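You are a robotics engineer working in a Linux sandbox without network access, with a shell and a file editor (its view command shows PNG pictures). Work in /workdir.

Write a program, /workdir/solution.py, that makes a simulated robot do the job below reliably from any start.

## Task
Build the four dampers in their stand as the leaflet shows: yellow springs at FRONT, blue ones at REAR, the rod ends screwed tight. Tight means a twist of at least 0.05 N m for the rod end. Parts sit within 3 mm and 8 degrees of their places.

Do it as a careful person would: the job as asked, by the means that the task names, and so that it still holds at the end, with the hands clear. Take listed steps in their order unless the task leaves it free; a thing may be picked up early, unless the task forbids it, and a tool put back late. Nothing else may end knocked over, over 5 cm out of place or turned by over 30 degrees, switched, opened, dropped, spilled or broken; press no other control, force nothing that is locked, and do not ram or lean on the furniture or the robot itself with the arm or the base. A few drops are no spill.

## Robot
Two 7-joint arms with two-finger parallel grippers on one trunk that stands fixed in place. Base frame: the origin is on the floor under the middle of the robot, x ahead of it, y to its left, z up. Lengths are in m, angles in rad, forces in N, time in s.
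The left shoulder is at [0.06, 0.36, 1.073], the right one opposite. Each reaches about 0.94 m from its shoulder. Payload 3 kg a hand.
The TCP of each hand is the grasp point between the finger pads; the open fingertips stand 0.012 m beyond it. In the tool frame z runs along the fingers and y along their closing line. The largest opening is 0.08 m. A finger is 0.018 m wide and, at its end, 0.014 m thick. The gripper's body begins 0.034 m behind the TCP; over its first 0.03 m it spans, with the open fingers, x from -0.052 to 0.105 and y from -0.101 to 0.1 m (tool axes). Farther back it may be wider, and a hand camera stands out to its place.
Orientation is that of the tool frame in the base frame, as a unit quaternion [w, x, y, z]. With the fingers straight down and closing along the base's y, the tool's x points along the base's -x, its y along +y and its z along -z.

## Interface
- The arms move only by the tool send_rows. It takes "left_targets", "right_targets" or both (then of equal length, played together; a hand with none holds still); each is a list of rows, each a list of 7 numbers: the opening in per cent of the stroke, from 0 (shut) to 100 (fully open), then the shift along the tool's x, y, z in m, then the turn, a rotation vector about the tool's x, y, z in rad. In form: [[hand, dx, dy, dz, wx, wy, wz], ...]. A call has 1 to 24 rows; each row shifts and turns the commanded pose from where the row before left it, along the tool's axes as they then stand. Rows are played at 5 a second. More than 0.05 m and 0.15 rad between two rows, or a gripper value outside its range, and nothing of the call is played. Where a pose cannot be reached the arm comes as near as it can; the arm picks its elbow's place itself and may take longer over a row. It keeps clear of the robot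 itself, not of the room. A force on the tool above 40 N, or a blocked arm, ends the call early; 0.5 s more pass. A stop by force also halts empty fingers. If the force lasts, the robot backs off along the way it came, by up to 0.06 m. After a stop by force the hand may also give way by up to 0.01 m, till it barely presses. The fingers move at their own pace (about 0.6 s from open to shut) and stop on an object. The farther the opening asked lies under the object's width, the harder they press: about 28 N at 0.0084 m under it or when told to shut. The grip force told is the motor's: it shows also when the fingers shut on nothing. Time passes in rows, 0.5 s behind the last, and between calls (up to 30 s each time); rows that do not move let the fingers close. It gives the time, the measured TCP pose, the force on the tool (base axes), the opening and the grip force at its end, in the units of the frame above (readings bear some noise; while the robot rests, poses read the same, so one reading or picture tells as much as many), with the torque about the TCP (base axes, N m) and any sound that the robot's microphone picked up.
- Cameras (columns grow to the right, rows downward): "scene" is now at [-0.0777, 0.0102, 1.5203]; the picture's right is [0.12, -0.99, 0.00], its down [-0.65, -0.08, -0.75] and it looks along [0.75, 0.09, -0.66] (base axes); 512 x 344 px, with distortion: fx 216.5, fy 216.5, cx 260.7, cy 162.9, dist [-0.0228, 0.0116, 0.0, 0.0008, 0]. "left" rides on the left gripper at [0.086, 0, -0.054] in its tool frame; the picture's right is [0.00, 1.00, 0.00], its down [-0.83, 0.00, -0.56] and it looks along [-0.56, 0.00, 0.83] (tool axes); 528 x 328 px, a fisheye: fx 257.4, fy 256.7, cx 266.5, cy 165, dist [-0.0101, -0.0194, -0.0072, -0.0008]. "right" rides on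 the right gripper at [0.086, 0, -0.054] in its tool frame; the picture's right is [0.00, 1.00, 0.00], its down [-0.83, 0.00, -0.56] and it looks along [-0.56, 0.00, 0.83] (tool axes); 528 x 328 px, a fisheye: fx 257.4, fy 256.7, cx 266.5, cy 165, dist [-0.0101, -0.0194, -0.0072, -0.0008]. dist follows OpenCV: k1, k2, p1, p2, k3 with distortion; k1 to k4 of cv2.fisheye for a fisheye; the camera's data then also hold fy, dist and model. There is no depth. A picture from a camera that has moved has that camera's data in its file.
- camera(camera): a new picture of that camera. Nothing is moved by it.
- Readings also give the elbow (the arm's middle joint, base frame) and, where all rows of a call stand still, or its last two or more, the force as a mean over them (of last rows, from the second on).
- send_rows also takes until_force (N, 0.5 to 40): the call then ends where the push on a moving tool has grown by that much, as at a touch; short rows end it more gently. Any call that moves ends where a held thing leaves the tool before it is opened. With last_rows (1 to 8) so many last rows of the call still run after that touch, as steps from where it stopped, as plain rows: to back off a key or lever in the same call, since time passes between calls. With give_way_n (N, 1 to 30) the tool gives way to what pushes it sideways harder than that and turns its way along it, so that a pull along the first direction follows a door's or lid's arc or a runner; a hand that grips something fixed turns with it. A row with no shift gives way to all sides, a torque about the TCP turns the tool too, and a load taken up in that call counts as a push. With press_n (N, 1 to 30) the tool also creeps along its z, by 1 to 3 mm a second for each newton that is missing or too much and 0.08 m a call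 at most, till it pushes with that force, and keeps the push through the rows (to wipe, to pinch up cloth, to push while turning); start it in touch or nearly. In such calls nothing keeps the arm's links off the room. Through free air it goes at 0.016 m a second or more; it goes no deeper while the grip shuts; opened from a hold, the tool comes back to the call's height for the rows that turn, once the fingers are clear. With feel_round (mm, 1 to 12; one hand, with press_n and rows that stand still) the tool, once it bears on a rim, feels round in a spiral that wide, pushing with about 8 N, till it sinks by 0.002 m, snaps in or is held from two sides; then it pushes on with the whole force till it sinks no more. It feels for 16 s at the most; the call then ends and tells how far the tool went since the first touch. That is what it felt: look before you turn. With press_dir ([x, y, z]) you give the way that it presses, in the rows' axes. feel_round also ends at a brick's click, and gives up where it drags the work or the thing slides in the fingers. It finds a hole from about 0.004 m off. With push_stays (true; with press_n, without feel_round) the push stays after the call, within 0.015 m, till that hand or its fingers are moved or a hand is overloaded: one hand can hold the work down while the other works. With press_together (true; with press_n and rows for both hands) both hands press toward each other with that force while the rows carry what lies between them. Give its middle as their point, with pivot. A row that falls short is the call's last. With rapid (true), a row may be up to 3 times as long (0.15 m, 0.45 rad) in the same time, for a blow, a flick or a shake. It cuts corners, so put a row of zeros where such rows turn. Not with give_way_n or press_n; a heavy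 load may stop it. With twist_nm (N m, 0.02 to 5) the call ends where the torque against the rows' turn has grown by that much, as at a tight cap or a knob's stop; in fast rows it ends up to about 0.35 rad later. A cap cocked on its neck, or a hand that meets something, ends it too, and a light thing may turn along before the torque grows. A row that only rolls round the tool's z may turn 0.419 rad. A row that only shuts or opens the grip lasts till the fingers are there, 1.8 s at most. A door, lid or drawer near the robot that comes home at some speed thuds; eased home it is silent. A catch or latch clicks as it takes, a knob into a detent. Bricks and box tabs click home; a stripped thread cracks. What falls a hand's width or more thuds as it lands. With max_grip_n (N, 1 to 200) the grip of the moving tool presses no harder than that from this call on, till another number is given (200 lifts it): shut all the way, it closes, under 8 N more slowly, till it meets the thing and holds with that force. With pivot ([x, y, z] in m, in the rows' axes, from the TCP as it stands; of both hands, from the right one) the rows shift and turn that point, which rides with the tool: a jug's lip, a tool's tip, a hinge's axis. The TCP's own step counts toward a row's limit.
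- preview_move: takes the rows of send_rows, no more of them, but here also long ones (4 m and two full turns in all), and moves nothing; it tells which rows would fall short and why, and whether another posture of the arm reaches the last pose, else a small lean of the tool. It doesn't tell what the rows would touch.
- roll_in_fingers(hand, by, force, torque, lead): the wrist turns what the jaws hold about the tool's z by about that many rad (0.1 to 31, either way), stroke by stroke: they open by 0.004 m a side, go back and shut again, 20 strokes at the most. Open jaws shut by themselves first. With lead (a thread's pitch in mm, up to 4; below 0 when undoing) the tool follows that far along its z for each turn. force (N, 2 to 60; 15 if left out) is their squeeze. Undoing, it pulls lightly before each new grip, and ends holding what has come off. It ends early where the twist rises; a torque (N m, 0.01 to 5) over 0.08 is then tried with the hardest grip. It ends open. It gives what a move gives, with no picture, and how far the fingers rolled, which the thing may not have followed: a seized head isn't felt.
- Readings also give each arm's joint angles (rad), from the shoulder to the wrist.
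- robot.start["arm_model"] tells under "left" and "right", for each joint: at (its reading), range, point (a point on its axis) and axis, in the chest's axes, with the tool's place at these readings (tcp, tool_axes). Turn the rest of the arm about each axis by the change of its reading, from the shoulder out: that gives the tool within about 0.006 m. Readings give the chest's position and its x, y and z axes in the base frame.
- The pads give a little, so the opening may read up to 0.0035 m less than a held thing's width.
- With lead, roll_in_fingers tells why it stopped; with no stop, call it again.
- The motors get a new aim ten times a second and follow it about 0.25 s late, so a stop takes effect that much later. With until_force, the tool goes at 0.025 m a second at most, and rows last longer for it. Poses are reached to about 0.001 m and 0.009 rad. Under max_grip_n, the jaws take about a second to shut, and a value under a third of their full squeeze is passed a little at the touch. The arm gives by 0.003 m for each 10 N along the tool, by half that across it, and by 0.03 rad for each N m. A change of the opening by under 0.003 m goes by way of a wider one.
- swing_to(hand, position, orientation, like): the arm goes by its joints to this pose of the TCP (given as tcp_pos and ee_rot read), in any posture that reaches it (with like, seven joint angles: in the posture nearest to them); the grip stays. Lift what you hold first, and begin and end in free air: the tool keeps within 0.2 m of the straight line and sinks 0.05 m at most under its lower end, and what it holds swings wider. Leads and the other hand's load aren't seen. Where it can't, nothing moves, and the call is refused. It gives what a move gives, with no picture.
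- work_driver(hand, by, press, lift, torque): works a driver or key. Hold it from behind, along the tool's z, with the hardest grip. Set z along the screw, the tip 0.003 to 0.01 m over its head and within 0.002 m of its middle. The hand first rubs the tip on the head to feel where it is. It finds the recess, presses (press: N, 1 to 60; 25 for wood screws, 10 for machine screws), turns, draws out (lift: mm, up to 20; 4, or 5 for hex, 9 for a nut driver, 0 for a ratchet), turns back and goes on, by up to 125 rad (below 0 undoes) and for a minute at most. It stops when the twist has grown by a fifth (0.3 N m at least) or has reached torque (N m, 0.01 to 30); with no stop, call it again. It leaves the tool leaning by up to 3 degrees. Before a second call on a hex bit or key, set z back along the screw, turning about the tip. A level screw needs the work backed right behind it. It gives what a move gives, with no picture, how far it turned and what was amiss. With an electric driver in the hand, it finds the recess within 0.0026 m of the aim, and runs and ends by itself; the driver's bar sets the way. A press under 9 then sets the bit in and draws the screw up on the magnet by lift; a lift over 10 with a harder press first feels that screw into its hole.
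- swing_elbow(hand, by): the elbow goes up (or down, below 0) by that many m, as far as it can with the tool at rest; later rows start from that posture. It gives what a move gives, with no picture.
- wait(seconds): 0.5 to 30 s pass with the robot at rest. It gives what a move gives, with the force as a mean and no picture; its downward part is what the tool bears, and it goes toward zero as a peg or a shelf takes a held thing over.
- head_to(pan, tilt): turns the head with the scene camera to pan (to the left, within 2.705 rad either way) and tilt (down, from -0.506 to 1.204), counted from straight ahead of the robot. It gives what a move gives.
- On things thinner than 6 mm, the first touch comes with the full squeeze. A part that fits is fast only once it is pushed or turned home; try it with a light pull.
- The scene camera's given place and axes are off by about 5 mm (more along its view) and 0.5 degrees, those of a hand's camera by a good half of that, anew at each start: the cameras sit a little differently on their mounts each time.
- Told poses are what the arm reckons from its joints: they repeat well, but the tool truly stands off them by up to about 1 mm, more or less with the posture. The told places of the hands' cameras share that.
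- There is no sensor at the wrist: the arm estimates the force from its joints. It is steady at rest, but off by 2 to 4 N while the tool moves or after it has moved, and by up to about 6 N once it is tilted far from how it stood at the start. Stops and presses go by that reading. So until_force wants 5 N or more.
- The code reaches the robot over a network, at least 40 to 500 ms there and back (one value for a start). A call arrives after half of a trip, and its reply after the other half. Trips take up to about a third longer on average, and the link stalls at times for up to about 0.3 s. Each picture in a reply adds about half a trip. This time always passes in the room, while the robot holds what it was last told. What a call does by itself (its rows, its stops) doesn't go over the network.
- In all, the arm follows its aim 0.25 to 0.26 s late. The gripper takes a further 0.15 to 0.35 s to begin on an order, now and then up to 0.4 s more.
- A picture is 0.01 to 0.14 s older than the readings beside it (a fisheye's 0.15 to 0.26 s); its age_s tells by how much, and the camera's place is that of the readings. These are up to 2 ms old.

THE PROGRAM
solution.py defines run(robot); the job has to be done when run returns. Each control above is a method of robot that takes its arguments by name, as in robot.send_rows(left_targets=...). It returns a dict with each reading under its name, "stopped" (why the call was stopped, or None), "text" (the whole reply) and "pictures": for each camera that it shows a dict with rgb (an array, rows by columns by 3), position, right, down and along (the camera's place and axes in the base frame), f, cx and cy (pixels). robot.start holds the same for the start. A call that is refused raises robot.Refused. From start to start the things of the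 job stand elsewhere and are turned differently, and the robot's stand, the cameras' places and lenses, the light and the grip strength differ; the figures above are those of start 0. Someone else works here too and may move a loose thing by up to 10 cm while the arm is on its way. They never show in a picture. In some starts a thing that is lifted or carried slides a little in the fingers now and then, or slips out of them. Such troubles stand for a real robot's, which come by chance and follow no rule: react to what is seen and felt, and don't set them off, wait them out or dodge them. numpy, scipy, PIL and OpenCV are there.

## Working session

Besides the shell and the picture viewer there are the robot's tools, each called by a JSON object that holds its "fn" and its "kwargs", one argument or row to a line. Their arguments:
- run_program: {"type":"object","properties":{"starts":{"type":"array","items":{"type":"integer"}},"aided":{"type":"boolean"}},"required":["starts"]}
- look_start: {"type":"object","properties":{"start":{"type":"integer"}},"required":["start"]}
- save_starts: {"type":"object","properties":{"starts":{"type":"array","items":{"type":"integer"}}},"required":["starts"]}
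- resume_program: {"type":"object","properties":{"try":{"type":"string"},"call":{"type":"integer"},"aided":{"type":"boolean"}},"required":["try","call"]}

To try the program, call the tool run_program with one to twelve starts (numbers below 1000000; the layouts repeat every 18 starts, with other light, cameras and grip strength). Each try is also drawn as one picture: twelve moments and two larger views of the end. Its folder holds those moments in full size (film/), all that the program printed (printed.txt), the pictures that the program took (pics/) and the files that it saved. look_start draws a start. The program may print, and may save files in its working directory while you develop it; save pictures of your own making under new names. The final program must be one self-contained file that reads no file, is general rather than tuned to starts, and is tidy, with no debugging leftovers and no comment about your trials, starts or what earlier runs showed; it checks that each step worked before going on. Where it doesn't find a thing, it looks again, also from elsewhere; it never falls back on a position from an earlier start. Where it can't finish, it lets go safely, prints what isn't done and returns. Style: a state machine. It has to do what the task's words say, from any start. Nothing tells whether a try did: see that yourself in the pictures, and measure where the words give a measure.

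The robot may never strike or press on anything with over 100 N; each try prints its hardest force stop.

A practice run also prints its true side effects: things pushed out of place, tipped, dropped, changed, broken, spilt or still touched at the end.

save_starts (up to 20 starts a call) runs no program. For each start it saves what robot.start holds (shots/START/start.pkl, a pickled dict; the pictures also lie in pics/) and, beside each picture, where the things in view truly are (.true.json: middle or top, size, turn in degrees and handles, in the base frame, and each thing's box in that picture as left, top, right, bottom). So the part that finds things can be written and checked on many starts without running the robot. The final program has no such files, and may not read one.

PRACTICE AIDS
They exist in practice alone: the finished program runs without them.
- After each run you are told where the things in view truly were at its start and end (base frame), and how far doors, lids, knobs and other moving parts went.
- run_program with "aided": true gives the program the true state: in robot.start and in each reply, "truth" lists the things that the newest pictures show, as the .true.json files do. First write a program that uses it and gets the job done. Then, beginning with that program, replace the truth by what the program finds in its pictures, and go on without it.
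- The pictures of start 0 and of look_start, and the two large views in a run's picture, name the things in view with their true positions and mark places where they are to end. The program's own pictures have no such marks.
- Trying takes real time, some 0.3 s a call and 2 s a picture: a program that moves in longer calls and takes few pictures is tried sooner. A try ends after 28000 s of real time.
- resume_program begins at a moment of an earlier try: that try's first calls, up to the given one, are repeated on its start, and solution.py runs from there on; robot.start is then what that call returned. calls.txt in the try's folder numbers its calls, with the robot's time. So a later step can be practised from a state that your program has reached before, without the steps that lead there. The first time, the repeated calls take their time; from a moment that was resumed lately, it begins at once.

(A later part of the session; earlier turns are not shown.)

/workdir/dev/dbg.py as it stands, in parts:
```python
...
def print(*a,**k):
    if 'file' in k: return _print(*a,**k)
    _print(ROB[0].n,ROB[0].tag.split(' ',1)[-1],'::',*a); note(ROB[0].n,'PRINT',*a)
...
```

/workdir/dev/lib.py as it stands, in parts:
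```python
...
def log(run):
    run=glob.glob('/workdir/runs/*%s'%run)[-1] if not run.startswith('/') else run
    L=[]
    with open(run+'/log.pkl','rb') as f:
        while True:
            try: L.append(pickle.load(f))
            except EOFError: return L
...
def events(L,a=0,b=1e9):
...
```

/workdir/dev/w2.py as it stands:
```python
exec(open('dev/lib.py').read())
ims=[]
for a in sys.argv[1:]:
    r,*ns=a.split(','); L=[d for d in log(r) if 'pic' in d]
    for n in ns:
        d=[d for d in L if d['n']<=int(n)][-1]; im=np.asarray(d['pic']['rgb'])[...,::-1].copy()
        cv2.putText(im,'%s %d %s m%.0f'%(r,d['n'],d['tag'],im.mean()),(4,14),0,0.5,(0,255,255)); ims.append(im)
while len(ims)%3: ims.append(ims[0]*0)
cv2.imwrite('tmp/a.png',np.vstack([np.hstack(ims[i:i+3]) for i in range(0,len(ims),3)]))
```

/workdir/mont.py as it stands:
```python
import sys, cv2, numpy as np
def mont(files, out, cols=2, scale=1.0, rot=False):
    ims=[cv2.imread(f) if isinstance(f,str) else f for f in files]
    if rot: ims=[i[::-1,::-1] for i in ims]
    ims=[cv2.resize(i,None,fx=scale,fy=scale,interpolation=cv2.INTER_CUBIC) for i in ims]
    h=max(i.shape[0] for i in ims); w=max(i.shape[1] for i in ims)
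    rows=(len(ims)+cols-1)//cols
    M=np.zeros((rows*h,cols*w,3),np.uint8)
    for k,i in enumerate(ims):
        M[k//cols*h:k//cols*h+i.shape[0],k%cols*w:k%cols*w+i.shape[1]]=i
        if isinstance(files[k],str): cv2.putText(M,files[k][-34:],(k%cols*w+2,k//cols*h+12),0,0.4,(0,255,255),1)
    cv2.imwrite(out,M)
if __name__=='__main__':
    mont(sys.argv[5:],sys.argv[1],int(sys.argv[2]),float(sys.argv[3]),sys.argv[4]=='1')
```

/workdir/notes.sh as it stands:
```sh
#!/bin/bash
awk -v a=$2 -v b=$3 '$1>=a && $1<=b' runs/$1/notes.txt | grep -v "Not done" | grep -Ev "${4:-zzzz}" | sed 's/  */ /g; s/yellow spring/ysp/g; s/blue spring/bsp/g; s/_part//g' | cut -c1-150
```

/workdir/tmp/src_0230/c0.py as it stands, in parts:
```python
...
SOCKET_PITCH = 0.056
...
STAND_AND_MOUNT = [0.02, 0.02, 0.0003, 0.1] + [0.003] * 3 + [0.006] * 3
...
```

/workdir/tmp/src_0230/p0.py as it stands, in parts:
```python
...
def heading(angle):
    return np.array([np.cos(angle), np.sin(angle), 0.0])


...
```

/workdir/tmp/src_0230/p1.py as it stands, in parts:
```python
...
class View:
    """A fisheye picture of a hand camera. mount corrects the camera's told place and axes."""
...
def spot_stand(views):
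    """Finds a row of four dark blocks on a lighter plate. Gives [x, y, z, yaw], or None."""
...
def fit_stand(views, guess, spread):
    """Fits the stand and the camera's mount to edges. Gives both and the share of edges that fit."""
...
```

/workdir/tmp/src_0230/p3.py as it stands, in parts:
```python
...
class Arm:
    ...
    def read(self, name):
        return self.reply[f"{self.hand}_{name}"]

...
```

{"fn": "run_program", "kwargs": {
  "starts": [50,51,52,53,54,55,56,57,58,59,60,61],
  "aided": true
}}

```text
start 50: the program ran to its end; ended at 2145 s after 1278 calls; force stops 0; side effects: none; picture: runs/055_start50/film.png
truly, at the start (base frame, m): damper body middle [0.853, 0.402, 0.793], turned -72.0 degrees; damper spring middle [0.626, 0.266, 0.778], turned -93.0 degrees; spring cup middle [0.755, -0.23, 0.758], turned -112.0 degrees; damper body middle [0.867, 0.36, 0.793], turned -72.0 degrees; damper spring middle [0.622, 0.178, 0.778], turned -93.0 degrees; spring cup middle [0.739, -0.271, 0.758], turned -112.0 degrees; damper body middle [0.881, 0.319, 0.793], turned -72.0 degrees; damper spring middle [0.62, 0.134, 0.778], turned -93.0 degrees; spring cup middle [0.722, -0.312, 0.758], turned -112.0 degrees; damper body middle [0.895, 0.277, 0.793], turned -72.0 degrees; damper spring middle [0.624, 0.222, 0.778], turned -93.0 degrees; spring cup middle [0.706, -0.353, 0.758], turned -112.0 degrees; rod end middle [0.714, -0.214, 0.765], turned -112.0 degrees; rod end middle [0.698, -0.255, 0.765], turned -112.0 degrees; rod end middle [0.681, -0.296, 0.765], turned -112.0 degrees; rod end middle [0.665, -0.337, 0.765], turned -112.0 degrees
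truly, at the end (base frame, m): damper body middle [0.765, -0.049, 0.797], turned -95.0 degrees; damper spring middle [0.765, 0.119, 0.804], turned -136.0 degrees; spring cup middle [0.765, 0.118, 0.832], turned -106.0 degrees; damper body middle [0.765, 0.007, 0.797], turned -94.0 degrees; damper spring middle [0.765, 0.062, 0.804], turned -137.0 degrees; spring cup middle [0.765, 0.062, 0.832], turned -106.0 degrees; damper body middle [0.765, 0.063, 0.797], turned -95.0 degrees; damper spring middle [0.764, 0.006, 0.804], turned -105.0 degrees; spring cup middle [0.765, 0.007, 0.832], turned -125.0 degrees; damper body middle [0.765, 0.119, 0.797], turned -95.0 degrees; damper spring middle [0.766, -0.049, 0.804], turned -104.0 degrees; spring cup middle [0.765, -0.049, 0.832], turned -65.0 degrees; rod end middle [0.765, 0.063, 0.852], turned 167.0 degrees; rod end middle [0.765, 0.007, 0.852], turned 148.0 degrees; rod end middle [0.765, 0.119, 0.852], turned 166.0 degrees; rod end middle [0.765, -0.049, 0.852], turned 125.0 degrees

start 51: the program ran to its end; ended at 2352 s after 1275 calls; force stops 0; side effects: none; picture: runs/055_start51/film.png
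truly, at the start (base frame, m): damper body middle [0.775, 0.371, 0.793], turned -66.0 degrees; damper spring middle [0.672, 0.242, 0.778], turned -88.0 degrees; spring cup middle [0.657, -0.125, 0.758], turned -73.0 degrees; damper body middle [0.793, 0.331, 0.793], turned -66.0 degrees; damper spring middle [0.675, 0.154, 0.778], turned -88.0 degrees; spring cup middle [0.67, -0.167, 0.758], turned -73.0 degrees; damper body middle [0.811, 0.291, 0.793], turned -66.0 degrees; damper spring middle [0.677, 0.11, 0.778], turned -88.0 degrees; spring cup middle [0.683, -0.209, 0.758], turned -73.0 degrees; damper body middle [0.829, 0.251, 0.793], turned -66.0 degrees; damper spring middle [0.674, 0.198, 0.778], turned -88.0 degrees; spring cup middle [0.695, -0.251, 0.758], turned -73.0 degrees; rod end middle [0.615, -0.137, 0.765], turned -73.0 degrees; rod end middle [0.628, -0.18, 0.765], turned -73.0 degrees; rod end middle [0.641, -0.222, 0.765], turned -73.0 degrees; rod end middle [0.653, -0.264, 0.765], turned -73.0 degrees
truly, at the end (base frame, m): damper body middle [0.765, -0.049, 0.797], turned -95.0 degrees; damper spring middle [0.766, 0.063, 0.804], turned -57.0 degrees; spring cup middle [0.765, -0.049, 0.832], turned -80.0 degrees; damper body middle [0.765, 0.007, 0.797], turned -95.0 degrees; damper spring middle [0.765, 0.119, 0.804], turned -67.0 degrees; spring cup middle [0.765, 0.006, 0.832], turned -37.0 degrees; damper body middle [0.765, 0.063, 0.797], turned -95.0 degrees; damper spring middle [0.764, 0.006, 0.804], turned -86.0 degrees; spring cup middle [0.765, 0.063, 0.832], turned -27.0 degrees; damper body middle [0.765, 0.119, 0.797], turned -95.0 degrees; damper spring middle [0.766, -0.049, 0.804], turned -108.0 degrees;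 spring cup middle [0.765, 0.119, 0.832], turned -37.0 degrees; rod end middle [0.765, 0.063, 0.852], turned -15.0 degrees; rod end middle [0.765, -0.049, 0.852], turned -58.0 degrees; rod end middle [0.765, 0.007, 0.852], turned -35.0 degrees; rod end middle [0.765, 0.119, 0.852], turned 163.0 degrees

start 52: the program ran to its end; ended at 2174 s after 1267 calls; force stops 0; side effects: none; picture: runs/055_start52/film.png
truly, at the start (base frame, m): damper body middle [0.823, 0.386, 0.793], turned -89.0 degrees; damper spring middle [0.625, 0.297, 0.778], turned -56.0 degrees; spring cup middle [0.669, -0.058, 0.758], turned -61.0 degrees; damper body middle [0.825, 0.342, 0.793], turned -89.0 degrees; damper spring middle [0.675, 0.224, 0.778], turned -56.0 degrees; spring cup middle [0.691, -0.097, 0.758], turned -61.0 degrees; damper body middle [0.826, 0.298, 0.793], turned -89.0 degrees; damper spring middle [0.699, 0.188, 0.778], turned -56.0 degrees; spring cup middle [0.712, -0.135, 0.758], turned -61.0 degrees; damper body middle [0.827, 0.254, 0.793], turned -89.0 degrees; damper spring middle [0.65, 0.261, 0.778], turned -56.0 degrees; spring cup middle [0.733, -0.174, 0.758], turned -61.0 degrees; rod end middle [0.631, -0.079, 0.765], turned -61.0 degrees; rod end middle [0.652, -0.118, 0.765], turned -61.0 degrees; rod end middle [0.673, -0.156, 0.765], turned -61.0 degrees; rod end middle [0.695, -0.195, 0.765], turned -61.0 degrees
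truly, at the end (base frame, m): damper body middle [0.765, -0.049, 0.797], turned -95.0 degrees; damper spring middle [0.766, 0.063, 0.804], turned -57.0 degrees; spring cup middle [0.765, -0.049, 0.832], turned -66.0 degrees; damper body middle [0.765, 0.007, 0.797], turned -95.0 degrees; damper spring middle [0.765, 0.118, 0.804], turned -58.0 degrees; spring cup middle [0.765, 0.007, 0.832], turned -50.0 degrees; damper body middle [0.765, 0.119, 0.797], turned -95.0 degrees; damper spring middle [0.764, 0.007, 0.804], turned -68.0 degrees; spring cup middle [0.765, 0.063, 0.832], turned -29.0 degrees; damper body middle [0.765, 0.063, 0.797], turned -95.0 degrees; damper spring middle [0.764, -0.049, 0.804], turned -76.0 degrees; spring cup middle [0.765, 0.118, 0.832], turned -26.0 degrees; rod end middle [0.765, -0.049, 0.852], turned -46.0 degrees; rod end middle [0.765, 0.119, 0.852], turned -17.0 degrees; rod end middle [0.765, 0.007, 0.852], turned -42.0 degrees; rod end middle [0.765, 0.063, 0.852], turned -14.0 degrees

start 53: the program ran to its end; ended at 2368 s after 1564 calls; force stops 0; side effects: none; picture: runs/055_start53/film.png
truly, at the start (base frame, m): damper body middle [0.812, 0.399, 0.793], turned -66.0 degrees; damper spring middle [0.65, 0.326, 0.778], turned -62.0 degrees; spring cup middle [0.809, -0.14, 0.758], turned -95.0 degrees; damper body middle [0.83, 0.359, 0.793], turned -66.0 degrees; damper spring middle [0.692, 0.249, 0.778], turned -62.0 degrees; spring cup middle [0.806, -0.184, 0.758], turned -95.0 degrees; damper body middle [0.848, 0.319, 0.793], turned -66.0 degrees; damper spring middle [0.712, 0.21, 0.778], turned -62.0 degrees; spring cup middle [0.802, -0.227, 0.758], turned -95.0 degrees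; damper body middle [0.866, 0.279, 0.793], turned -66.0 degrees; damper spring middle [0.671, 0.287, 0.778], turned -62.0 degrees; spring cup middle [0.798, -0.271, 0.758], turned -95.0 degrees; rod end middle [0.766, -0.136, 0.765], turned -95.0 degrees; rod end middle [0.762, -0.18, 0.765], turned -95.0 degrees; rod end middle [0.758, -0.224, 0.765], turned -95.0 degrees; rod end middle [0.755, -0.268, 0.765], turned -95.0 degrees
truly, at the end (base frame, m): damper body middle [0.765, -0.049, 0.797], turned -95.0 degrees; damper spring middle [0.765, 0.119, 0.804], turned -57.0 degrees; spring cup middle [0.765, 0.062, 0.832], turned -93.0 degrees; damper body middle [0.765, 0.007, 0.797], turned -90.0 degrees; damper spring middle [0.765, 0.063, 0.804], turned -98.0 degrees; spring cup middle [0.765, 0.119, 0.832], turned -98.0 degrees; damper body middle [0.765, 0.063, 0.797], turned -95.0 degrees; damper spring middle [0.764, 0.007, 0.804], turned -75.0 degrees; spring cup middle [0.764, 0.007, 0.832], turned -125.0 degrees; damper body middle [0.765, 0.119, 0.797], turned -95.0 degrees; damper spring middle [0.766, -0.049, 0.804], turned -86.0 degrees; spring cup middle [0.765, -0.049, 0.832], turned -97.0 degrees; rod end middle [0.765, 0.063, 0.852], turned 168.0 degrees; rod end middle [0.765, 0.007, 0.852], turned 157.0 degrees; rod end middle [0.765, 0.119, 0.852], turned 166.0 degrees; rod end middle [0.765, -0.049, 0.852], turned 125.0 degrees

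start 54: the program ran to its end; ended at 2734 s after 1647 calls; force stops 0; side effects: none; picture: runs/055_start54/film.png
truly, at the start (base frame, m): damper body middle [0.791, 0.429, 0.793], turned -97.0 degrees; damper spring middle [0.643, 0.36, 0.778], turned -71.0 degrees; spring cup middle [0.78, -0.146, 0.758], turned -112.0 degrees; damper body middle [0.786, 0.385, 0.793], turned -97.0 degrees; damper spring middle [0.672, 0.277, 0.778], turned -71.0 degrees; spring cup middle [0.764, -0.187, 0.758], turned -112.0 degrees; damper body middle [0.781, 0.341, 0.793], turned -97.0 degrees; damper spring middle [0.686, 0.236, 0.778], turned -71.0 degrees; spring cup middle [0.747, -0.227, 0.758], turned -112.0 degrees; damper body middle [0.776, 0.298, 0.793], turned -97.0 degrees; damper spring middle [0.658, 0.319, 0.778], turned -71.0 degrees; spring cup middle [0.73, -0.268, 0.758], turned -112.0 degrees; rod end middle [0.74, -0.129, 0.765], turned -112.0 degrees; rod end middle [0.723, -0.17, 0.765], turned -112.0 degrees; rod end middle [0.706, -0.211, 0.765], turned -112.0 degrees; rod end middle [0.689, -0.251, 0.765], turned -112.0 degrees
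truly, at the end (base frame, m): damper body middle [0.765, -0.049, 0.797], turned -95.0 degrees; damper spring middle [0.764, 0.063, 0.804], turned -56.0 degrees; spring cup middle [0.779, -0.145, 0.758], turned -108.0 degrees; damper body middle [0.765, 0.006, 0.797], turned -90.0 degrees; damper spring middle [0.766, 0.118, 0.804], turned -51.0 degrees; spring cup middle [0.762, -0.186, 0.758], turned -107.0 degrees; damper body middle [0.765, 0.118, 0.797], turned -91.0 degrees; damper spring middle [0.765, 0.006, 0.804], turned -81.0 degrees; spring cup middle [0.765, 0.063, 0.832], turned -116.0 degrees; damper body middle [0.765, 0.063, 0.797], turned -91.0 degrees; damper spring middle [0.764, -0.05, 0.804], turned -98.0 degrees; spring cup middle [0.765, -0.05, 0.832], turned -134.0 degrees; rod end middle [0.765, 0.063, 0.852], turned 165.0 degrees; rod end middle [0.722, -0.169, 0.765], turned -112.0 degrees; rod end middle [0.765, -0.049, 0.852], turned 129.0 degrees; rod end middle [0.689, -0.251, 0.765], turned -112.0 degrees

start 55: the program ran to its end; ended at 2077 s after 1244 calls; force stops 0; side effects: none; picture: runs/055_start55/film.png
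truly, at the start (base frame, m): damper body middle [0.837, 0.321, 0.793], turned -98.0 degrees; damper spring middle [0.734, 0.309, 0.778], turned -126.0 degrees; spring cup middle [0.824, -0.196, 0.758], turned -72.0 degrees; damper body middle [0.831, 0.277, 0.793], turned -98.0 degrees; damper spring middle [0.682, 0.237, 0.778], turned -126.0 degrees; spring cup middle [0.837, -0.238, 0.758], turned -72.0 degrees; damper body middle [0.825, 0.234, 0.793], turned -98.0 degrees; damper spring middle [0.656, 0.202, 0.778], turned -126.0 degrees; spring cup middle [0.851, -0.28, 0.758], turned -72.0 degrees; damper body middle [0.82, 0.19, 0.793], turned -98.0 degrees; damper spring middle [0.708, 0.273, 0.778], turned -126.0 degrees; spring cup middle [0.864, -0.322, 0.758], turned -72.0 degrees; rod end middle [0.782, -0.209, 0.765], turned -72.0 degrees; rod end middle [0.795, -0.251, 0.765], turned -72.0 degrees; rod end middle [0.809, -0.293, 0.765], turned -72.0 degrees; rod end middle [0.822, -0.335, 0.765], turned -72.0 degrees
truly, at the end (base frame, m): damper body middle [0.765, -0.05, 0.797], turned -95.0 degrees; damper spring middle [0.765, 0.063, 0.804], turned -140.0 degrees; spring cup middle [0.765, -0.049, 0.832], turned -89.0 degrees; damper body middle [0.765, 0.007, 0.797], turned -95.0 degrees; damper spring middle [0.765, 0.118, 0.804], turned -136.0 degrees; spring cup middle [0.764, 0.007, 0.832], turned -47.0 degrees; damper body middle [0.765, 0.063, 0.797], turned -95.0 degrees; damper spring middle [0.765, 0.006, 0.804], turned -137.0 degrees; spring cup middle [0.765, 0.063, 0.832], turned -32.0 degrees; damper body middle [0.765, 0.119, 0.797], turned -94.0 degrees; damper spring middle [0.765, -0.049, 0.804], turned -148.0 degrees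; spring cup middle [0.765, 0.119, 0.832], turned -36.0 degrees; rod end middle [0.765, -0.05, 0.852], turned -38.0 degrees; rod end middle [0.765, 0.119, 0.852], turned -41.0 degrees; rod end middle [0.765, 0.007, 0.852], turned -27.0 degrees; rod end middle [0.765, 0.063, 0.852], turned -29.0 degrees

start 56: the program ran to its end; ended at 1921 s after 1267 calls; force stops 0; side effects: none; picture: runs/055_start56/film.png
truly, at the start (base frame, m): damper body middle [0.833, 0.368, 0.793], turned -69.0 degrees; damper spring middle [0.664, 0.403, 0.778], turned -73.0 degrees; spring cup middle [0.66, -0.11, 0.758], turned -75.0 degrees; damper body middle [0.849, 0.327, 0.793], turned -69.0 degrees; damper spring middle [0.69, 0.318, 0.778], turned -73.0 degrees; spring cup middle [0.672, -0.153, 0.758], turned -75.0 degrees; damper body middle [0.864, 0.286, 0.793], turned -69.0 degrees; damper spring middle [0.703, 0.276, 0.778], turned -73.0 degrees; spring cup middle [0.684, -0.195, 0.758], turned -75.0 degrees; damper body middle [0.88, 0.245, 0.793], turned -69.0 degrees; damper spring middle [0.677, 0.36, 0.778], turned -73.0 degrees; spring cup middle [0.695, -0.238, 0.758], turned -75.0 degrees; rod end middle [0.618, -0.122, 0.765], turned -75.0 degrees; rod end middle [0.629, -0.164, 0.765], turned -75.0 degrees; rod end middle [0.641, -0.207, 0.765], turned -75.0 degrees; rod end middle [0.653, -0.249, 0.765], turned -75.0 degrees
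truly, at the end (base frame, m): damper body middle [0.765, -0.049, 0.797], turned -95.0 degrees; damper spring middle [0.766, 0.119, 0.804], turned -57.0 degrees; spring cup middle [0.765, -0.049, 0.832], turned -118.0 degrees; damper body middle [0.765, 0.007, 0.797], turned -95.0 degrees; damper spring middle [0.766, 0.063, 0.804], turned -56.0 degrees; spring cup middle [0.765, 0.006, 0.832], turned -47.0 degrees; damper body middle [0.765, 0.063, 0.797], turned -95.0 degrees; damper spring middle [0.765, 0.006, 0.804], turned -86.0 degrees; spring cup middle [0.765, 0.063, 0.832], turned -27.0 degrees; damper body middle [0.765, 0.119, 0.797], turned -95.0 degrees; damper spring middle [0.764, -0.049, 0.804], turned -90.0 degrees; spring cup middle [0.766, 0.118, 0.832], turned -35.0 degrees; rod end middle [0.765, 0.007, 0.852], turned -35.0 degrees; rod end middle [0.765, 0.063, 0.852], turned -18.0 degrees; rod end middle [0.765, -0.049, 0.852], turned -45.0 degrees; rod end middle [0.765, 0.119, 0.852], turned 160.0 degrees

start 57: the program ran to its end; ended at 1890 s after 1248 calls; force stops 0; side effects: none; picture: runs/055_start57/film.png
truly, at the start (base frame, m): damper body middle [0.811, 0.395, 0.793], turned -107.0 degrees; damper spring middle [0.684, 0.266, 0.778], turned -86.0 degrees; spring cup middle [0.72, -0.173, 0.758], turned -108.0 degrees; damper body middle [0.798, 0.353, 0.793], turned -107.0 degrees; damper spring middle [0.69, 0.178, 0.778], turned -86.0 degrees; spring cup middle [0.707, -0.215, 0.758], turned -108.0 degrees; damper body middle [0.785, 0.311, 0.793], turned -107.0 degrees; damper spring middle [0.693, 0.134, 0.778], turned -86.0 degrees; spring cup middle [0.693, -0.257, 0.758], turned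 -108.0 degrees; damper body middle [0.771, 0.269, 0.793], turned -107.0 degrees; damper spring middle [0.687, 0.222, 0.778], turned -86.0 degrees; spring cup middle [0.679, -0.298, 0.758], turned -108.0 degrees; rod end middle [0.679, -0.159, 0.765], turned -108.0 degrees; rod end middle [0.665, -0.201, 0.765], turned -108.0 degrees; rod end middle [0.651, -0.243, 0.765], turned -108.0 degrees; rod end middle [0.637, -0.284, 0.765], turned -108.0 degrees
truly, at the end (base frame, m): damper body middle [0.765, -0.049, 0.797], turned -95.0 degrees; damper spring middle [0.765, 0.062, 0.804], turned -62.0 degrees; spring cup middle [0.765, 0.118, 0.832], turned -97.0 degrees; damper body middle [0.765, 0.007, 0.797], turned -95.0 degrees; damper spring middle [0.766, 0.119, 0.804], turned -57.0 degrees; spring cup middle [0.765, 0.062, 0.832], turned -95.0 degrees; damper body middle [0.765, 0.063, 0.797], turned -95.0 degrees; damper spring middle [0.765, 0.007, 0.804], turned -94.0 degrees; spring cup middle [0.765, 0.006, 0.832], turned -127.0 degrees; damper body middle [0.765, 0.119, 0.797], turned -95.0 degrees; damper spring middle [0.766, -0.049, 0.804], turned -107.0 degrees; spring cup middle [0.765, -0.049, 0.832], turned -119.0 degrees; rod end middle [0.765, 0.063, 0.852], turned 167.0 degrees; rod end middle [0.765, 0.007, 0.852], turned 146.0 degrees; rod end middle [0.765, 0.119, 0.852], turned 170.0 degrees; rod end middle [0.765, -0.049, 0.852], turned 135.0 degrees

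start 58: the program ran to its end; ended at 2267 s after 1464 calls; force stops 0; side effects: none; picture: runs/055_start58/film.png
truly, at the start (base frame, m): damper body middle [0.768, 0.419, 0.793], turned -61.0 degrees; damper spring middle [0.66, 0.295, 0.778], turned -93.0 degrees; spring cup middle [0.662, -0.172, 0.758], turned -63.0 degrees; damper body middle [0.789, 0.38, 0.793], turned -61.0 degrees; damper spring middle [0.655, 0.208, 0.778], turned -93.0 degrees; spring cup middle [0.682, -0.211, 0.758], turned -63.0 degrees; damper body middle [0.811, 0.342, 0.793], turned -61.0 degrees; damper spring middle [0.653, 0.164, 0.778], turned -93.0 degrees; spring cup middle [0.702, -0.25, 0.758], turned -63.0 degrees; damper body middle [0.832, 0.304, 0.793], turned -61.0 degrees; damper spring middle [0.658, 0.252, 0.778], turned -93.0 degrees; spring cup middle [0.723, -0.289, 0.758], turned -63.0 degrees; rod end middle [0.623, -0.192, 0.765], turned -63.0 degrees; rod end middle [0.643, -0.231, 0.765], turned -63.0 degrees; rod end middle [0.663, -0.27, 0.765], turned -63.0 degrees; rod end middle [0.683, -0.309, 0.765], turned -63.0 degrees
truly, at the end (base frame, m): damper body middle [0.765, -0.05, 0.797], turned -90.0 degrees; damper spring middle [0.765, 0.119, 0.804], turned -134.0 degrees; spring cup middle [0.766, -0.05, 0.832], turned -63.0 degrees; damper body middle [0.765, 0.007, 0.797], turned -95.0 degrees; damper spring middle [0.765, 0.062, 0.804], turned -137.0 degrees; spring cup middle [0.765, 0.007, 0.832], turned -47.0 degrees; damper body middle [0.765, 0.119, 0.797], turned -93.0 degrees; damper spring middle [0.765, 0.007, 0.804], turned -105.0 degrees; spring cup middle [0.765, 0.063, 0.832], turned -28.0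 degrees; damper body middle [0.765, 0.063, 0.797], turned -95.0 degrees; damper spring middle [0.765, -0.049, 0.804], turned -112.0 degrees; spring cup middle [0.765, 0.119, 0.832], turned -33.0 degrees; rod end middle [0.765, -0.05, 0.852], turned -61.0 degrees; rod end middle [0.765, 0.119, 0.852], turned -36.0 degrees; rod end middle [0.765, 0.007, 0.852], turned -51.0 degrees; rod end middle [0.765, 0.063, 0.852], turned -37.0 degrees

start 59: the program ran to its end; ended at 2459 s after 1263 calls; force stops 0; side effects: none; picture: runs/055_start59/film.png
truly, at the start (base frame, m): damper body middle [0.789, 0.395, 0.793], turned -65.0 degrees; damper spring middle [0.689, 0.254, 0.778], turned -96.0 degrees; spring cup middle [0.648, -0.081, 0.758], turned -74.0 degrees; damper body middle [0.808, 0.355, 0.793], turned -65.0 degrees; damper spring middle [0.679, 0.166, 0.778], turned -96.0 degrees; spring cup middle [0.66, -0.123, 0.758], turned -74.0 degrees; damper body middle [0.827, 0.315, 0.793], turned -65.0 degrees; damper spring middle [0.675, 0.122, 0.778], turned -96.0 degrees; spring cup middle [0.672, -0.166, 0.758], turned -74.0 degrees; damper body middle [0.845, 0.275, 0.793], turned -65.0 degrees; damper spring middle [0.684, 0.21, 0.778], turned -96.0 degrees; spring cup middle [0.684, -0.208, 0.758], turned -74.0 degrees; rod end middle [0.606, -0.093, 0.765], turned -74.0 degrees; rod end middle [0.618, -0.136, 0.765], turned -74.0 degrees; rod end middle [0.63, -0.178, 0.765], turned -74.0 degrees; rod end middle [0.642, -0.22, 0.765], turned -74.0 degrees
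truly, at the end (base frame, m): damper body middle [0.765, -0.049, 0.797], turned -95.0 degrees; damper spring middle [0.765, 0.119, 0.804], turned -140.0 degrees; spring cup middle [0.765, -0.049, 0.832], turned -77.0 degrees; damper body middle [0.765, 0.007, 0.797], turned -95.0 degrees; damper spring middle [0.766, 0.063, 0.804], turned -130.0 degrees; spring cup middle [0.765, 0.007, 0.832], turned -47.0 degrees; damper body middle [0.765, 0.063, 0.797], turned -95.0 degrees; damper spring middle [0.765, 0.006, 0.804], turned -109.0 degrees; spring cup middle [0.765, 0.063, 0.832], turned -29.0 degrees; damper body middle [0.765, 0.119, 0.797], turned -95.0 degrees; damper spring middle [0.765, -0.049, 0.804], turned -115.0 degrees; spring cup middle [0.765, 0.119, 0.832], turned -32.0 degrees; rod end middle [0.765, 0.007, 0.852], turned -31.0 degrees; rod end middle [0.765, -0.049, 0.852], turned -44.0 degrees; rod end middle [0.765, 0.063, 0.852], turned -10.0 degrees; rod end middle [0.765, 0.119, 0.852], turned 160.0 degrees

start 60: the program ran to its end; ended at 2069 s after 1234 calls; force stops 0; side effects: none; picture: runs/055_start60/film.png
truly, at the start (base frame, m): damper body middle [0.795, 0.394, 0.793], turned -107.0 degrees; damper spring middle [0.62, 0.31, 0.778], turned -71.0 degrees; spring cup middle [0.716, -0.204, 0.758], turned -116.0 degrees; damper body middle [0.782, 0.352, 0.793], turned -107.0 degrees; damper spring middle [0.648, 0.227, 0.778], turned -71.0 degrees; spring cup middle [0.697, -0.243, 0.758], turned -116.0 degrees; damper body middle [0.769, 0.31, 0.793], turned -107.0 degrees; damper spring middle [0.662, 0.185, 0.778], turned -71.0 degrees; spring cup middle [0.678, -0.283, 0.758], turned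 -116.0 degrees; damper body middle [0.756, 0.268, 0.793], turned -107.0 degrees; damper spring middle [0.634, 0.269, 0.778], turned -71.0 degrees; spring cup middle [0.659, -0.322, 0.758], turned -116.0 degrees; rod end middle [0.677, -0.184, 0.765], turned -116.0 degrees; rod end middle [0.658, -0.224, 0.765], turned -116.0 degrees; rod end middle [0.639, -0.264, 0.765], turned -116.0 degrees; rod end middle [0.619, -0.303, 0.765], turned -116.0 degrees
truly, at the end (base frame, m): damper body middle [0.765, -0.049, 0.797], turned -95.0 degrees; damper spring middle [0.765, 0.062, 0.804], turned -59.0 degrees; spring cup middle [0.765, 0.118, 0.832], turned -104.0 degrees; damper body middle [0.765, 0.007, 0.797], turned -95.0 degrees; damper spring middle [0.765, 0.118, 0.804], turned -56.0 degrees; spring cup middle [0.765, 0.063, 0.832], turned -108.0 degrees; damper body middle [0.765, 0.063, 0.797], turned -95.0 degrees; damper spring middle [0.765, 0.007, 0.804], turned -77.0 degrees; spring cup middle [0.765, 0.007, 0.832], turned -126.0 degrees; damper body middle [0.765, 0.119, 0.797], turned -95.0 degrees; damper spring middle [0.765, -0.05, 0.804], turned -73.0 degrees; spring cup middle [0.765, -0.049, 0.832], turned -116.0 degrees; rod end middle [0.765, 0.063, 0.852], turned 156.0 degrees; rod end middle [0.765, 0.007, 0.852], turned 148.0 degrees; rod end middle [0.765, 0.119, 0.852], turned 162.0 degrees; rod end middle [0.765, -0.049, 0.852], turned 126.0 degrees

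start 61: the program ran to its end; ended at 2138 s after 1372 calls; force stops 0; side effects: none; picture: runs/055_start61/film.png
truly, at the start (base frame, m): damper body middle [0.75, 0.404, 0.793], turned -83.0 degrees; damper spring middle [0.635, 0.328, 0.778], turned -105.0 degrees; spring cup middle [0.706, -0.117, 0.758], turned -67.0 degrees; damper body middle [0.756, 0.36, 0.793], turned -83.0 degrees; damper spring middle [0.612, 0.243, 0.778], turned -105.0 degrees; spring cup middle [0.724, -0.157, 0.758], turned -67.0 degrees; damper body middle [0.761, 0.316, 0.793], turned -83.0 degrees; damper spring middle [0.6, 0.201, 0.778], turned -105.0 degrees; spring cup middle [0.741, -0.198, 0.758], turned -67.0 degrees; damper body middle [0.766, 0.273, 0.793], turned -83.0 degrees; damper spring middle [0.624, 0.286, 0.778], turned -105.0 degrees; spring cup middle [0.758, -0.238, 0.758], turned -67.0 degrees; rod end middle [0.666, -0.134, 0.765], turned -67.0 degrees; rod end middle [0.683, -0.174, 0.765], turned -67.0 degrees; rod end middle [0.7, -0.215, 0.765], turned -67.0 degrees; rod end middle [0.717, -0.255, 0.765], turned -67.0 degrees
truly, at the end (base frame, m): damper body middle [0.765, -0.049, 0.797], turned -88.0 degrees; damper spring middle [0.764, 0.118, 0.804], turned 27.0 degrees; spring cup middle [0.765, 0.007, 0.832], turned -39.0 degrees; damper body middle [0.765, 0.007, 0.797], turned -95.0 degrees; damper spring middle [0.765, 0.063, 0.804], turned -132.0 degrees; spring cup middle [0.764, -0.051, 0.832], turned -103.0 degrees; damper body middle [0.765, 0.063, 0.797], turned -95.0 degrees; damper spring middle [0.766, 0.007, 0.804], turned -110.0 degrees; spring cup middle [0.765, 0.063, 0.832], turned -26.0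 degrees; damper body middle [0.765, 0.119, 0.797], turned -95.0 degrees; damper spring middle [0.764, -0.05, 0.804], turned -132.0 degrees; spring cup middle [0.765, 0.118, 0.832], turned -35.0 degrees; rod end middle [0.765, -0.049, 0.852], turned -57.0 degrees; rod end middle [0.765, 0.119, 0.852], turned -2.0 degrees; rod end middle [0.765, 0.007, 0.852], turned -48.0 degrees; rod end middle [0.765, 0.063, 0.852], turned -22.0 degrees
```

```bash
cd /workdir; for r in runs/055_*; do echo == $r; grep -v "^ *$" $r/printed.txt | cut -c1-130 | head -34; done
```

```text
== runs/055_start50
349 cup 3 :: check_part: the cup is not seen in its place
1278 inspection 3 :: All four dampers are built and tight.
== runs/055_start51
1275 inspection 3 :: All four dampers are built and tight.
== runs/055_start52
1267 inspection 3 :: All four dampers are built and tight.
== runs/055_start53
463 rod end 1 :: insert_part: the rod end does not go in
587 rod end 1 :: insert_part: the rod end does not go in
656 rod end 1 :: check_part: the rod end is not seen in its place
1519 inspection 2 :: inspect: the rod end is not seen on its rod
1564 inspection 3 :: All four dampers are built and tight.
== runs/055_start54
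294 cup 1 :: insert_part: the damper does not stand upright
353 cup 3 :: insert_part: the damper does not stand upright
391 body 3 :: choose_part: no body is seen that a hand can get at
420 body 3 :: choose_part: no body is seen that a hand can get at
449 body 3 :: choose_part: no body is seen that a hand can get at
478 body 3 :: choose_part: no body is seen that a hand can get at
507 body 3 :: choose_part: no body is seen that a hand can get at
536 body 3 :: choose_part: no body is seen that a hand can get at
565 body 3 :: choose_part: no body is seen that a hand can get at
594 body 3 :: choose_part: no body is seen that a hand can get at
623 body 3 :: choose_part: no body is seen that a hand can get at
652 body 3 :: choose_part: no body is seen that a hand can get at
702 rod end 1 :: insert_part: the damper does not stand upright
1149 tightening 0 :: find_eye: the rod end is not seen on its rod
1159 tightening 0 :: pick_part: the cup is no longer where it was
1182 cup 0 :: insert_part: the right hand did not get to [0.8 0.1 0.9]
1226 cup 0 :: insert_part: the right hand did not get to [0.8 0.1 0.9]
1270 cup 0 :: insert_part: the right hand did not get to [0.8 0.1 0.9]
1314 cup 0 :: insert_part: the right hand did not get to [0.8 0.1 0.9]
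1357 cup 0 :: insert_part: the right hand did not get to [0.8 0.1 0.9]
1399 cup 0 :: insert_part: the right hand did not get to [0.8 0.1 0.9]
1442 cup 0 :: insert_part: the right hand did not get to [0.8 0.1 0.9]
1487 cup 0 :: insert_part: the right hand did not get to [0.8 0.1 0.9]
1533 cup 0 :: insert_part: the right hand did not get to [0.8 0.1 0.9]
1575 cup 0 :: insert_part: the right hand did not get to [0.8 0.1 0.9]
1608 inspection 2 :: inspect: the rod end is not seen on its rod
1618 inspection 2 :: pick_part: the cup is no longer where it was
1631 inspection 2 :: pick_part: the cup is no longer where it was
1647 inspection 2 :: Not done: body of damper 4, counted from FRONT.
1647 inspection 2 :: Not done: blue spring of damper 4, counted from FRONT.
1647 inspection 2 :: Not done: cup of damper 1, counted from FRONT.
1647 inspection 2 :: Not done: cup of damper 4, counted from FRONT.
1647 inspection 2 :: Not done: rod end of damper 1, counted from FRONT.
1647 inspection 2 :: Not done: rod end of damper 4, counted from FRONT.
== runs/055_start55
1244 inspection 3 :: All four dampers are built and tight.
== runs/055_start56
150 body 0 :: STOP stopped in row 2 (left hand): the held thing left the tool
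152 body 0 :: insert_part: the body slipped out of the fingers
339 cup 3 :: check_part: the cup is not seen in its place
1267 inspection 3 :: All four dampers are built and tight.
== runs/055_start57
1248 inspection 3 :: All four dampers are built and tight.
== runs/055_start58
1256 inspection 1 :: inspect: the rod end is not seen on its rod
1266 inspection 1 :: pick_part: the cup is no longer where it was
1277 inspection 1 :: pick_part: the cup is no longer where it was
1464 inspection 3 :: All four dampers are built and tight.
== runs/055_start59
1263 inspection 3 :: All four dampers are built and tight.
== runs/055_start60
1234 inspection 3 :: All four dampers are built and tight.
== runs/055_start61
119 body 1 :: STOP stopped in row 5 (left hand): the held thing left the tool
119 body 1 :: carry_part: the body slipped out of the fingers
223 yellow spring 0 :: STOP stopped in row 13 (left hand): the held thing left the tool
223 yellow spring 0 :: carry_part: the yellow spring slipped out of the fingers
423 cup 3 :: check_part: the cup is not seen in its place
1372 inspection 3 :: All four dampers are built and tight.
```

```bash
cd /workdir && python3 dev/w2.py 055_start54,294,353,363,702,1149,1608 055_start50,349 055_start56,339 055_start61,423 055_start53,1519 055_start58,1256,1266; ./notes.sh 055_start54 280 380; cat dev/marg.py
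```

```text
283 pick cup 1 pick fit cup m 0.99 [ 730.5 -266.9 752.6] yaw 68 lean 0 err [0 1 1] y-112 t0
287 pick cup 1 GRASP carry right [ 730.5 -266.9 752.6] cost 0.2 open 34 -2/5 9/5 [765.6 7.4 826.1] w 24.1
294 insert cup 1 find_in_fingers fit cup m 0.57 [765.4 8.4 879.3] yaw 80 lean 1 err [0 1 2] y-100 t1
294 insert cup 1 held [ 1.1 1.4 12.3] lean 0.6 err [0 1 2] y-100 t1
294 PRINT insert: the damper does not stand upright
300 recover cup 1 high 2.0
312 examine cup 1 find_on_damper fit cup m 0.98 [765.5 63.3 825.8] yaw 90 lean 0 err [-1 1 0] y-110 t0
323 pick cup 2 pick fit cup m 0.99 [ 731. -267.7 752.5] yaw 68 lean 0 err [1 0 1] y-112 t0
327 pick cup 2 GRASP carry right [ 731. -267.7 752.5] cost 0.0 open 34 -2/0 0/0 [765.5 -48.6 826.1] w 24.1
334 insert cup 2 find_in_fingers fit cup m 0.30 [764.5 -47.9 876.9] yaw 70 lean 1 err [1 0 0] y-109 t2
334 insert cup 2 held [-0.4 -0.6 14.5] lean 0.0 err [ 1 -1 0] y-109 t2
336 insert cup 2 high 1.5
340 check cup 2 check bes cup m 1.00 [766. -48.1 826.1] yaw 90 lean 0 err [1 1 0] y-110 t0
344 pick cup 3 pick fit cup m 0.97 [ 764.2 -185.5 752.4] yaw 68 lean 0 err [0 2 1] y-112 t0
348 pick cup 3 GRASP carry right [ 764.2 -185.5 752.4] cost 0.0 open 34 17/0 0/0 [ 765.4 -104.6 826.1] w 24.1
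353 insert cup 3 find_in_fingers fit cup m 0.63 [ 765.8 -103.5 879.4] yaw 50 lean 1 err [1 1 2] y-130 t0
353 insert cup 3 held [ 0.2 1.1 11.3] lean 0.7 err [1 1 2] y-130 t0
353 PRINT insert: the damper does not stand upright
359 recover cup 3 high 1.0
369 examine cup 3 find_on_damper fit cup m 0.29 [ 742.9 -113.4 824.8] yaw 91 lean 22 err [-24 -65 -1] y-110 t0
369 examine cup 3 find_on_damper fit bsp m 0.01 [ 762.5 -111.7 848.4] yaw 91 lean 24 err [ -4 -73 68] y-91 t0
369 examine cup 3 find_on_damper fit body m 0.26 [764. -99. 747.1] yaw 92 lean 18 err [-15 -45 -4] y-90 t0
import sys,glob,re,collections,numpy as np
M=collections.defaultdict(list); H=collections.defaultdict(list); Lf=[]; S=[]
for pat in sys.argv[1:]:
  for r in sorted(glob.glob('/workdir/runs/%s*'%pat)):
    for l in open(r+'/notes.txt'):
        m=re.search(r' (\w+) (fit|bes) (body|\w+ spring|cup|rod end) m ([-\d.]+)',l)
        if m: M[m[1],m[2],m[3].split()[-1]].append((float(m[4]),r[-2:]+'@'+l.split()[0]))
        m=re.search(r'insert_part (.*) \d high ([-\d.]+)',l)
        if m: H[m[1].split()[-1]].append(float(m[2]))
        m=re.search(r'lifted (\w+)',l)
        if m: Lf.append(m[1][0])
        m=re.search(r'inspect.* sunk ([-\d.]+)',l)
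        if m: S.append(float(m[1]))
for k,v in sorted(M.items()): x=[a for a,_ in v]; print(*k,len(x),np.round(np.percentile(x,[0,10,50,100]),2),min(v)[1])
for k,v in H.items(): print(k,len(v),np.round(np.percentile(v,[0,10,50,90,100]),1),[x for x in v if x>1.8])
print(''.join(Lf),S and (min(S),max(S)))
```

View /workdir/tmp/a.png

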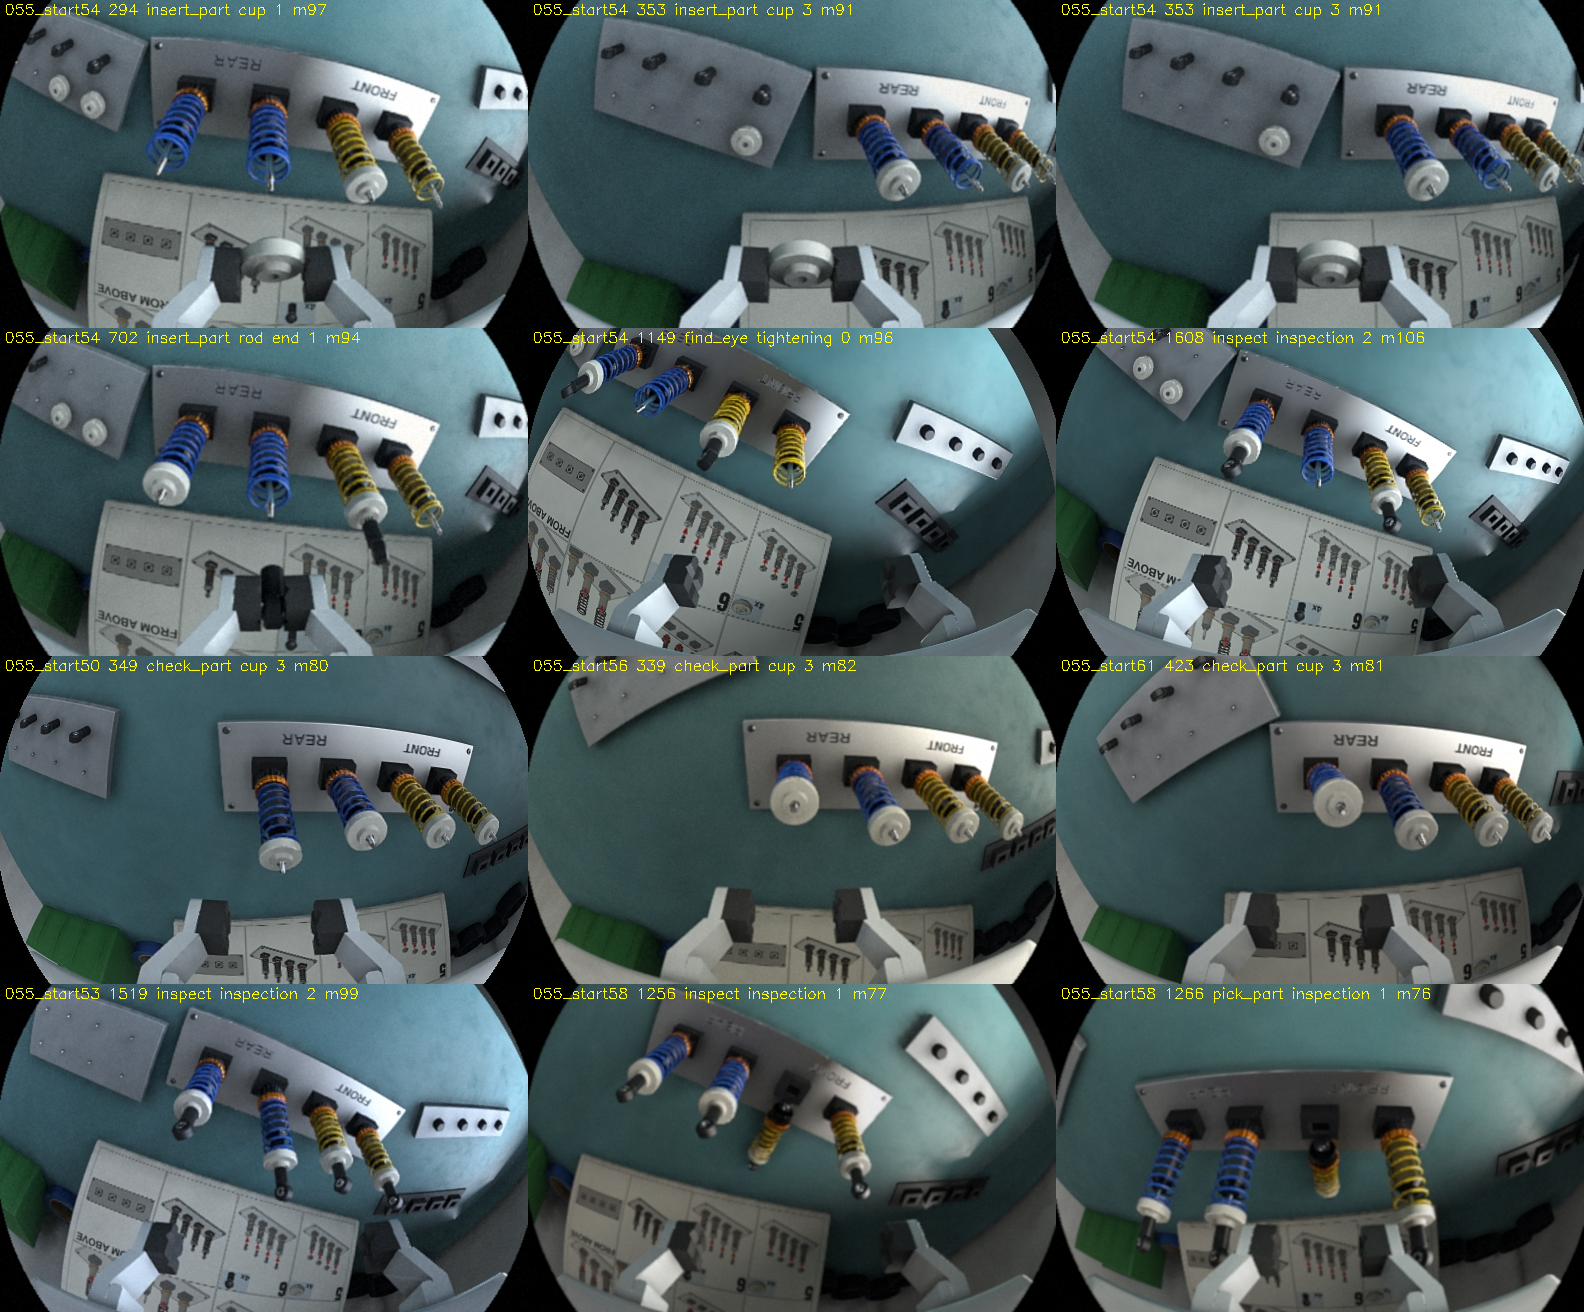

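```bash
cd /workdir && cat > tmp/ev.py <<'E'
exec(open('dev/lib.py').read())
for r in sys.argv[1:]:
  for f in sorted(glob.glob('runs/%s*'%r)):
    print(f); events(log(f.split('/')[1]))
E
python3 tmp/ev.py 054 055 | cut -c1-150; cat dev/dd.py
```

```text
runs/054_start15
471 pick_part body 1 socket 0 lean [760. 120. 799.] 7 [827.8  61.2 755.6] 1/17
474 lay_aside body 1 socket 0 ok [765. 119. 797.] 0 [827.8  61.7 930.4] 1/17
1401 tighten tightening 0 socket 0 lean [773. 118. 799.] 11 [764.8 118.7 868.5] -31/0
1426 straighten inspection 0 socket 0 ok [764. 119. 798.] 1 [764.8 118.2 840.3] -9/11
runs/055_start50
347 insert_part cup 3 socket 3 lean [774. -46. 799.] 12 [766.2 -49.3 841.9] 0/0
365 straighten cup 3 socket 3 ok [765. -49. 798.] 0 [766.1 -49.1 846. ] 19/16
runs/055_start51
runs/055_start52
runs/055_start53
654 insert_part rod end 1 socket 1 lean [753.  61. 800.] 16 [765.   62.5 860.1] 30/11
674 straighten rod end 1 socket 1 ok [765.  63. 797.] 0 [764.9  62.  842.7] 0/0
1129 tighten tightening 2 socket 2 lean [776.  16. 799.] 19 [765.2   8.7 882.8] -23/0
1536 straighten inspection 2 socket 2 ok [766.   7. 798.] 1 [764.6   7.  838.8] -50/11
runs/055_start54
runs/055_start55
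runs/055_start56
337 insert_part cup 3 socket 3 lean [756. -49. 799.] 12 [767.8 -49.7 843. ] 0/0
355 straighten cup 3 socket 3 ok [765. -49. 798.] 0 [766.4 -49.8 843.6] 0/0
runs/055_start57
runs/055_start58
runs/055_start59
runs/055_start60
runs/055_start61
421 insert_part cup 3 socket 3 lean [755. -44. 799.] 14 [765.8 -48.5 842.1] 0/0
439 straighten cup 3 socket 3 ok [764. -50. 798.] 1 [763.8 -49.6 821.5] 29/0
exec(open('dev/lib.py').read())
def dd(r,a,b,names=('end','body')):
  L=log(r); print('==',r)
  for d in L:
    if a<=d['n']<=b:
        h=hand_of(d)
        if d['call']!='camera': p=np.array(d[h+'_tcp_pos'])
        print(d['n'],d['tag'][:6],'cam' if d['call']=='camera' else '%.1f r%d %s w%.1f g%.0f %s F%s'%(d['time'],len(d['kw'].get(h+'_targets',[])),np.round(p*1e3,1),d[h+'_gripper_width']*1e3,d[h+'_grasp_force'],yp(d),d[h+'_contact_force']),*[t and '%s y%d t%d'%((np.array(t['centre'])*1e3).astype(int),t['yaw'],t['tilt']) for t in [tnear(d,n,p) for n in names]],(d.get('stopped') or '')[11:60])
if __name__=='__main__' and len(sys.argv)>1:
    for a in sys.argv[1:]:
        r,a,b,*n=a.split(','); dd(r,int(a),int(b),n or ('end','body'))
```

```bash
cd /workdir && cat > tmp/st.py <<'E'
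exec(open('dev/lib.py').read())
L=log('055_start54'); P=[d for d in L if 'pic' in d][:8]
V=[View(d['pic'],np.zeros(6),d['opening']) for d in P]
g=spot_stand(V[:3]); print(g*1e3)
for k in (-2,-1,0,1,2):
    s,m,sh=fit_stand(V[3:],g+np.r_[k*SOCKET_PITCH*heading(g[3]+np.pi/2),0],STAND_AND_MOUNT); print(k,s*1e3,m*1e3,sh)
print([d['n'] for d in P])
E
python3 tmp/st.py
```

```text
[770. -75. 760. 100.]
-2 [ 777.76 -186.46  759.98   11.27] [ 0.62  3.74 -5.08  9.14  0.95  1.67] 0.12340842311459353
-1 [ 770.42 -132.38  760.     55.53] [-1.75  0.04  1.65  5.48  0.66  1.07] 0.2592267135325132
0 [765.43 -76.81 760.06  -2.19] [-1.71 -1.76  3.99 -1.56  0.53 -0.14] 0.48333333333333334
1 [765.57 -20.59 760.08  -1.48] [-1.42 -2.05  3.87 -2.64 -0.09  0.33] 0.6636851520572451
2 [765.6   35.1  760.06  -1.26] [-1.78 -1.69  4.6  -0.8   1.    0.77] 0.8258003766478342
[4, 6, 8, 10, 12, 14, 16, 18]
```

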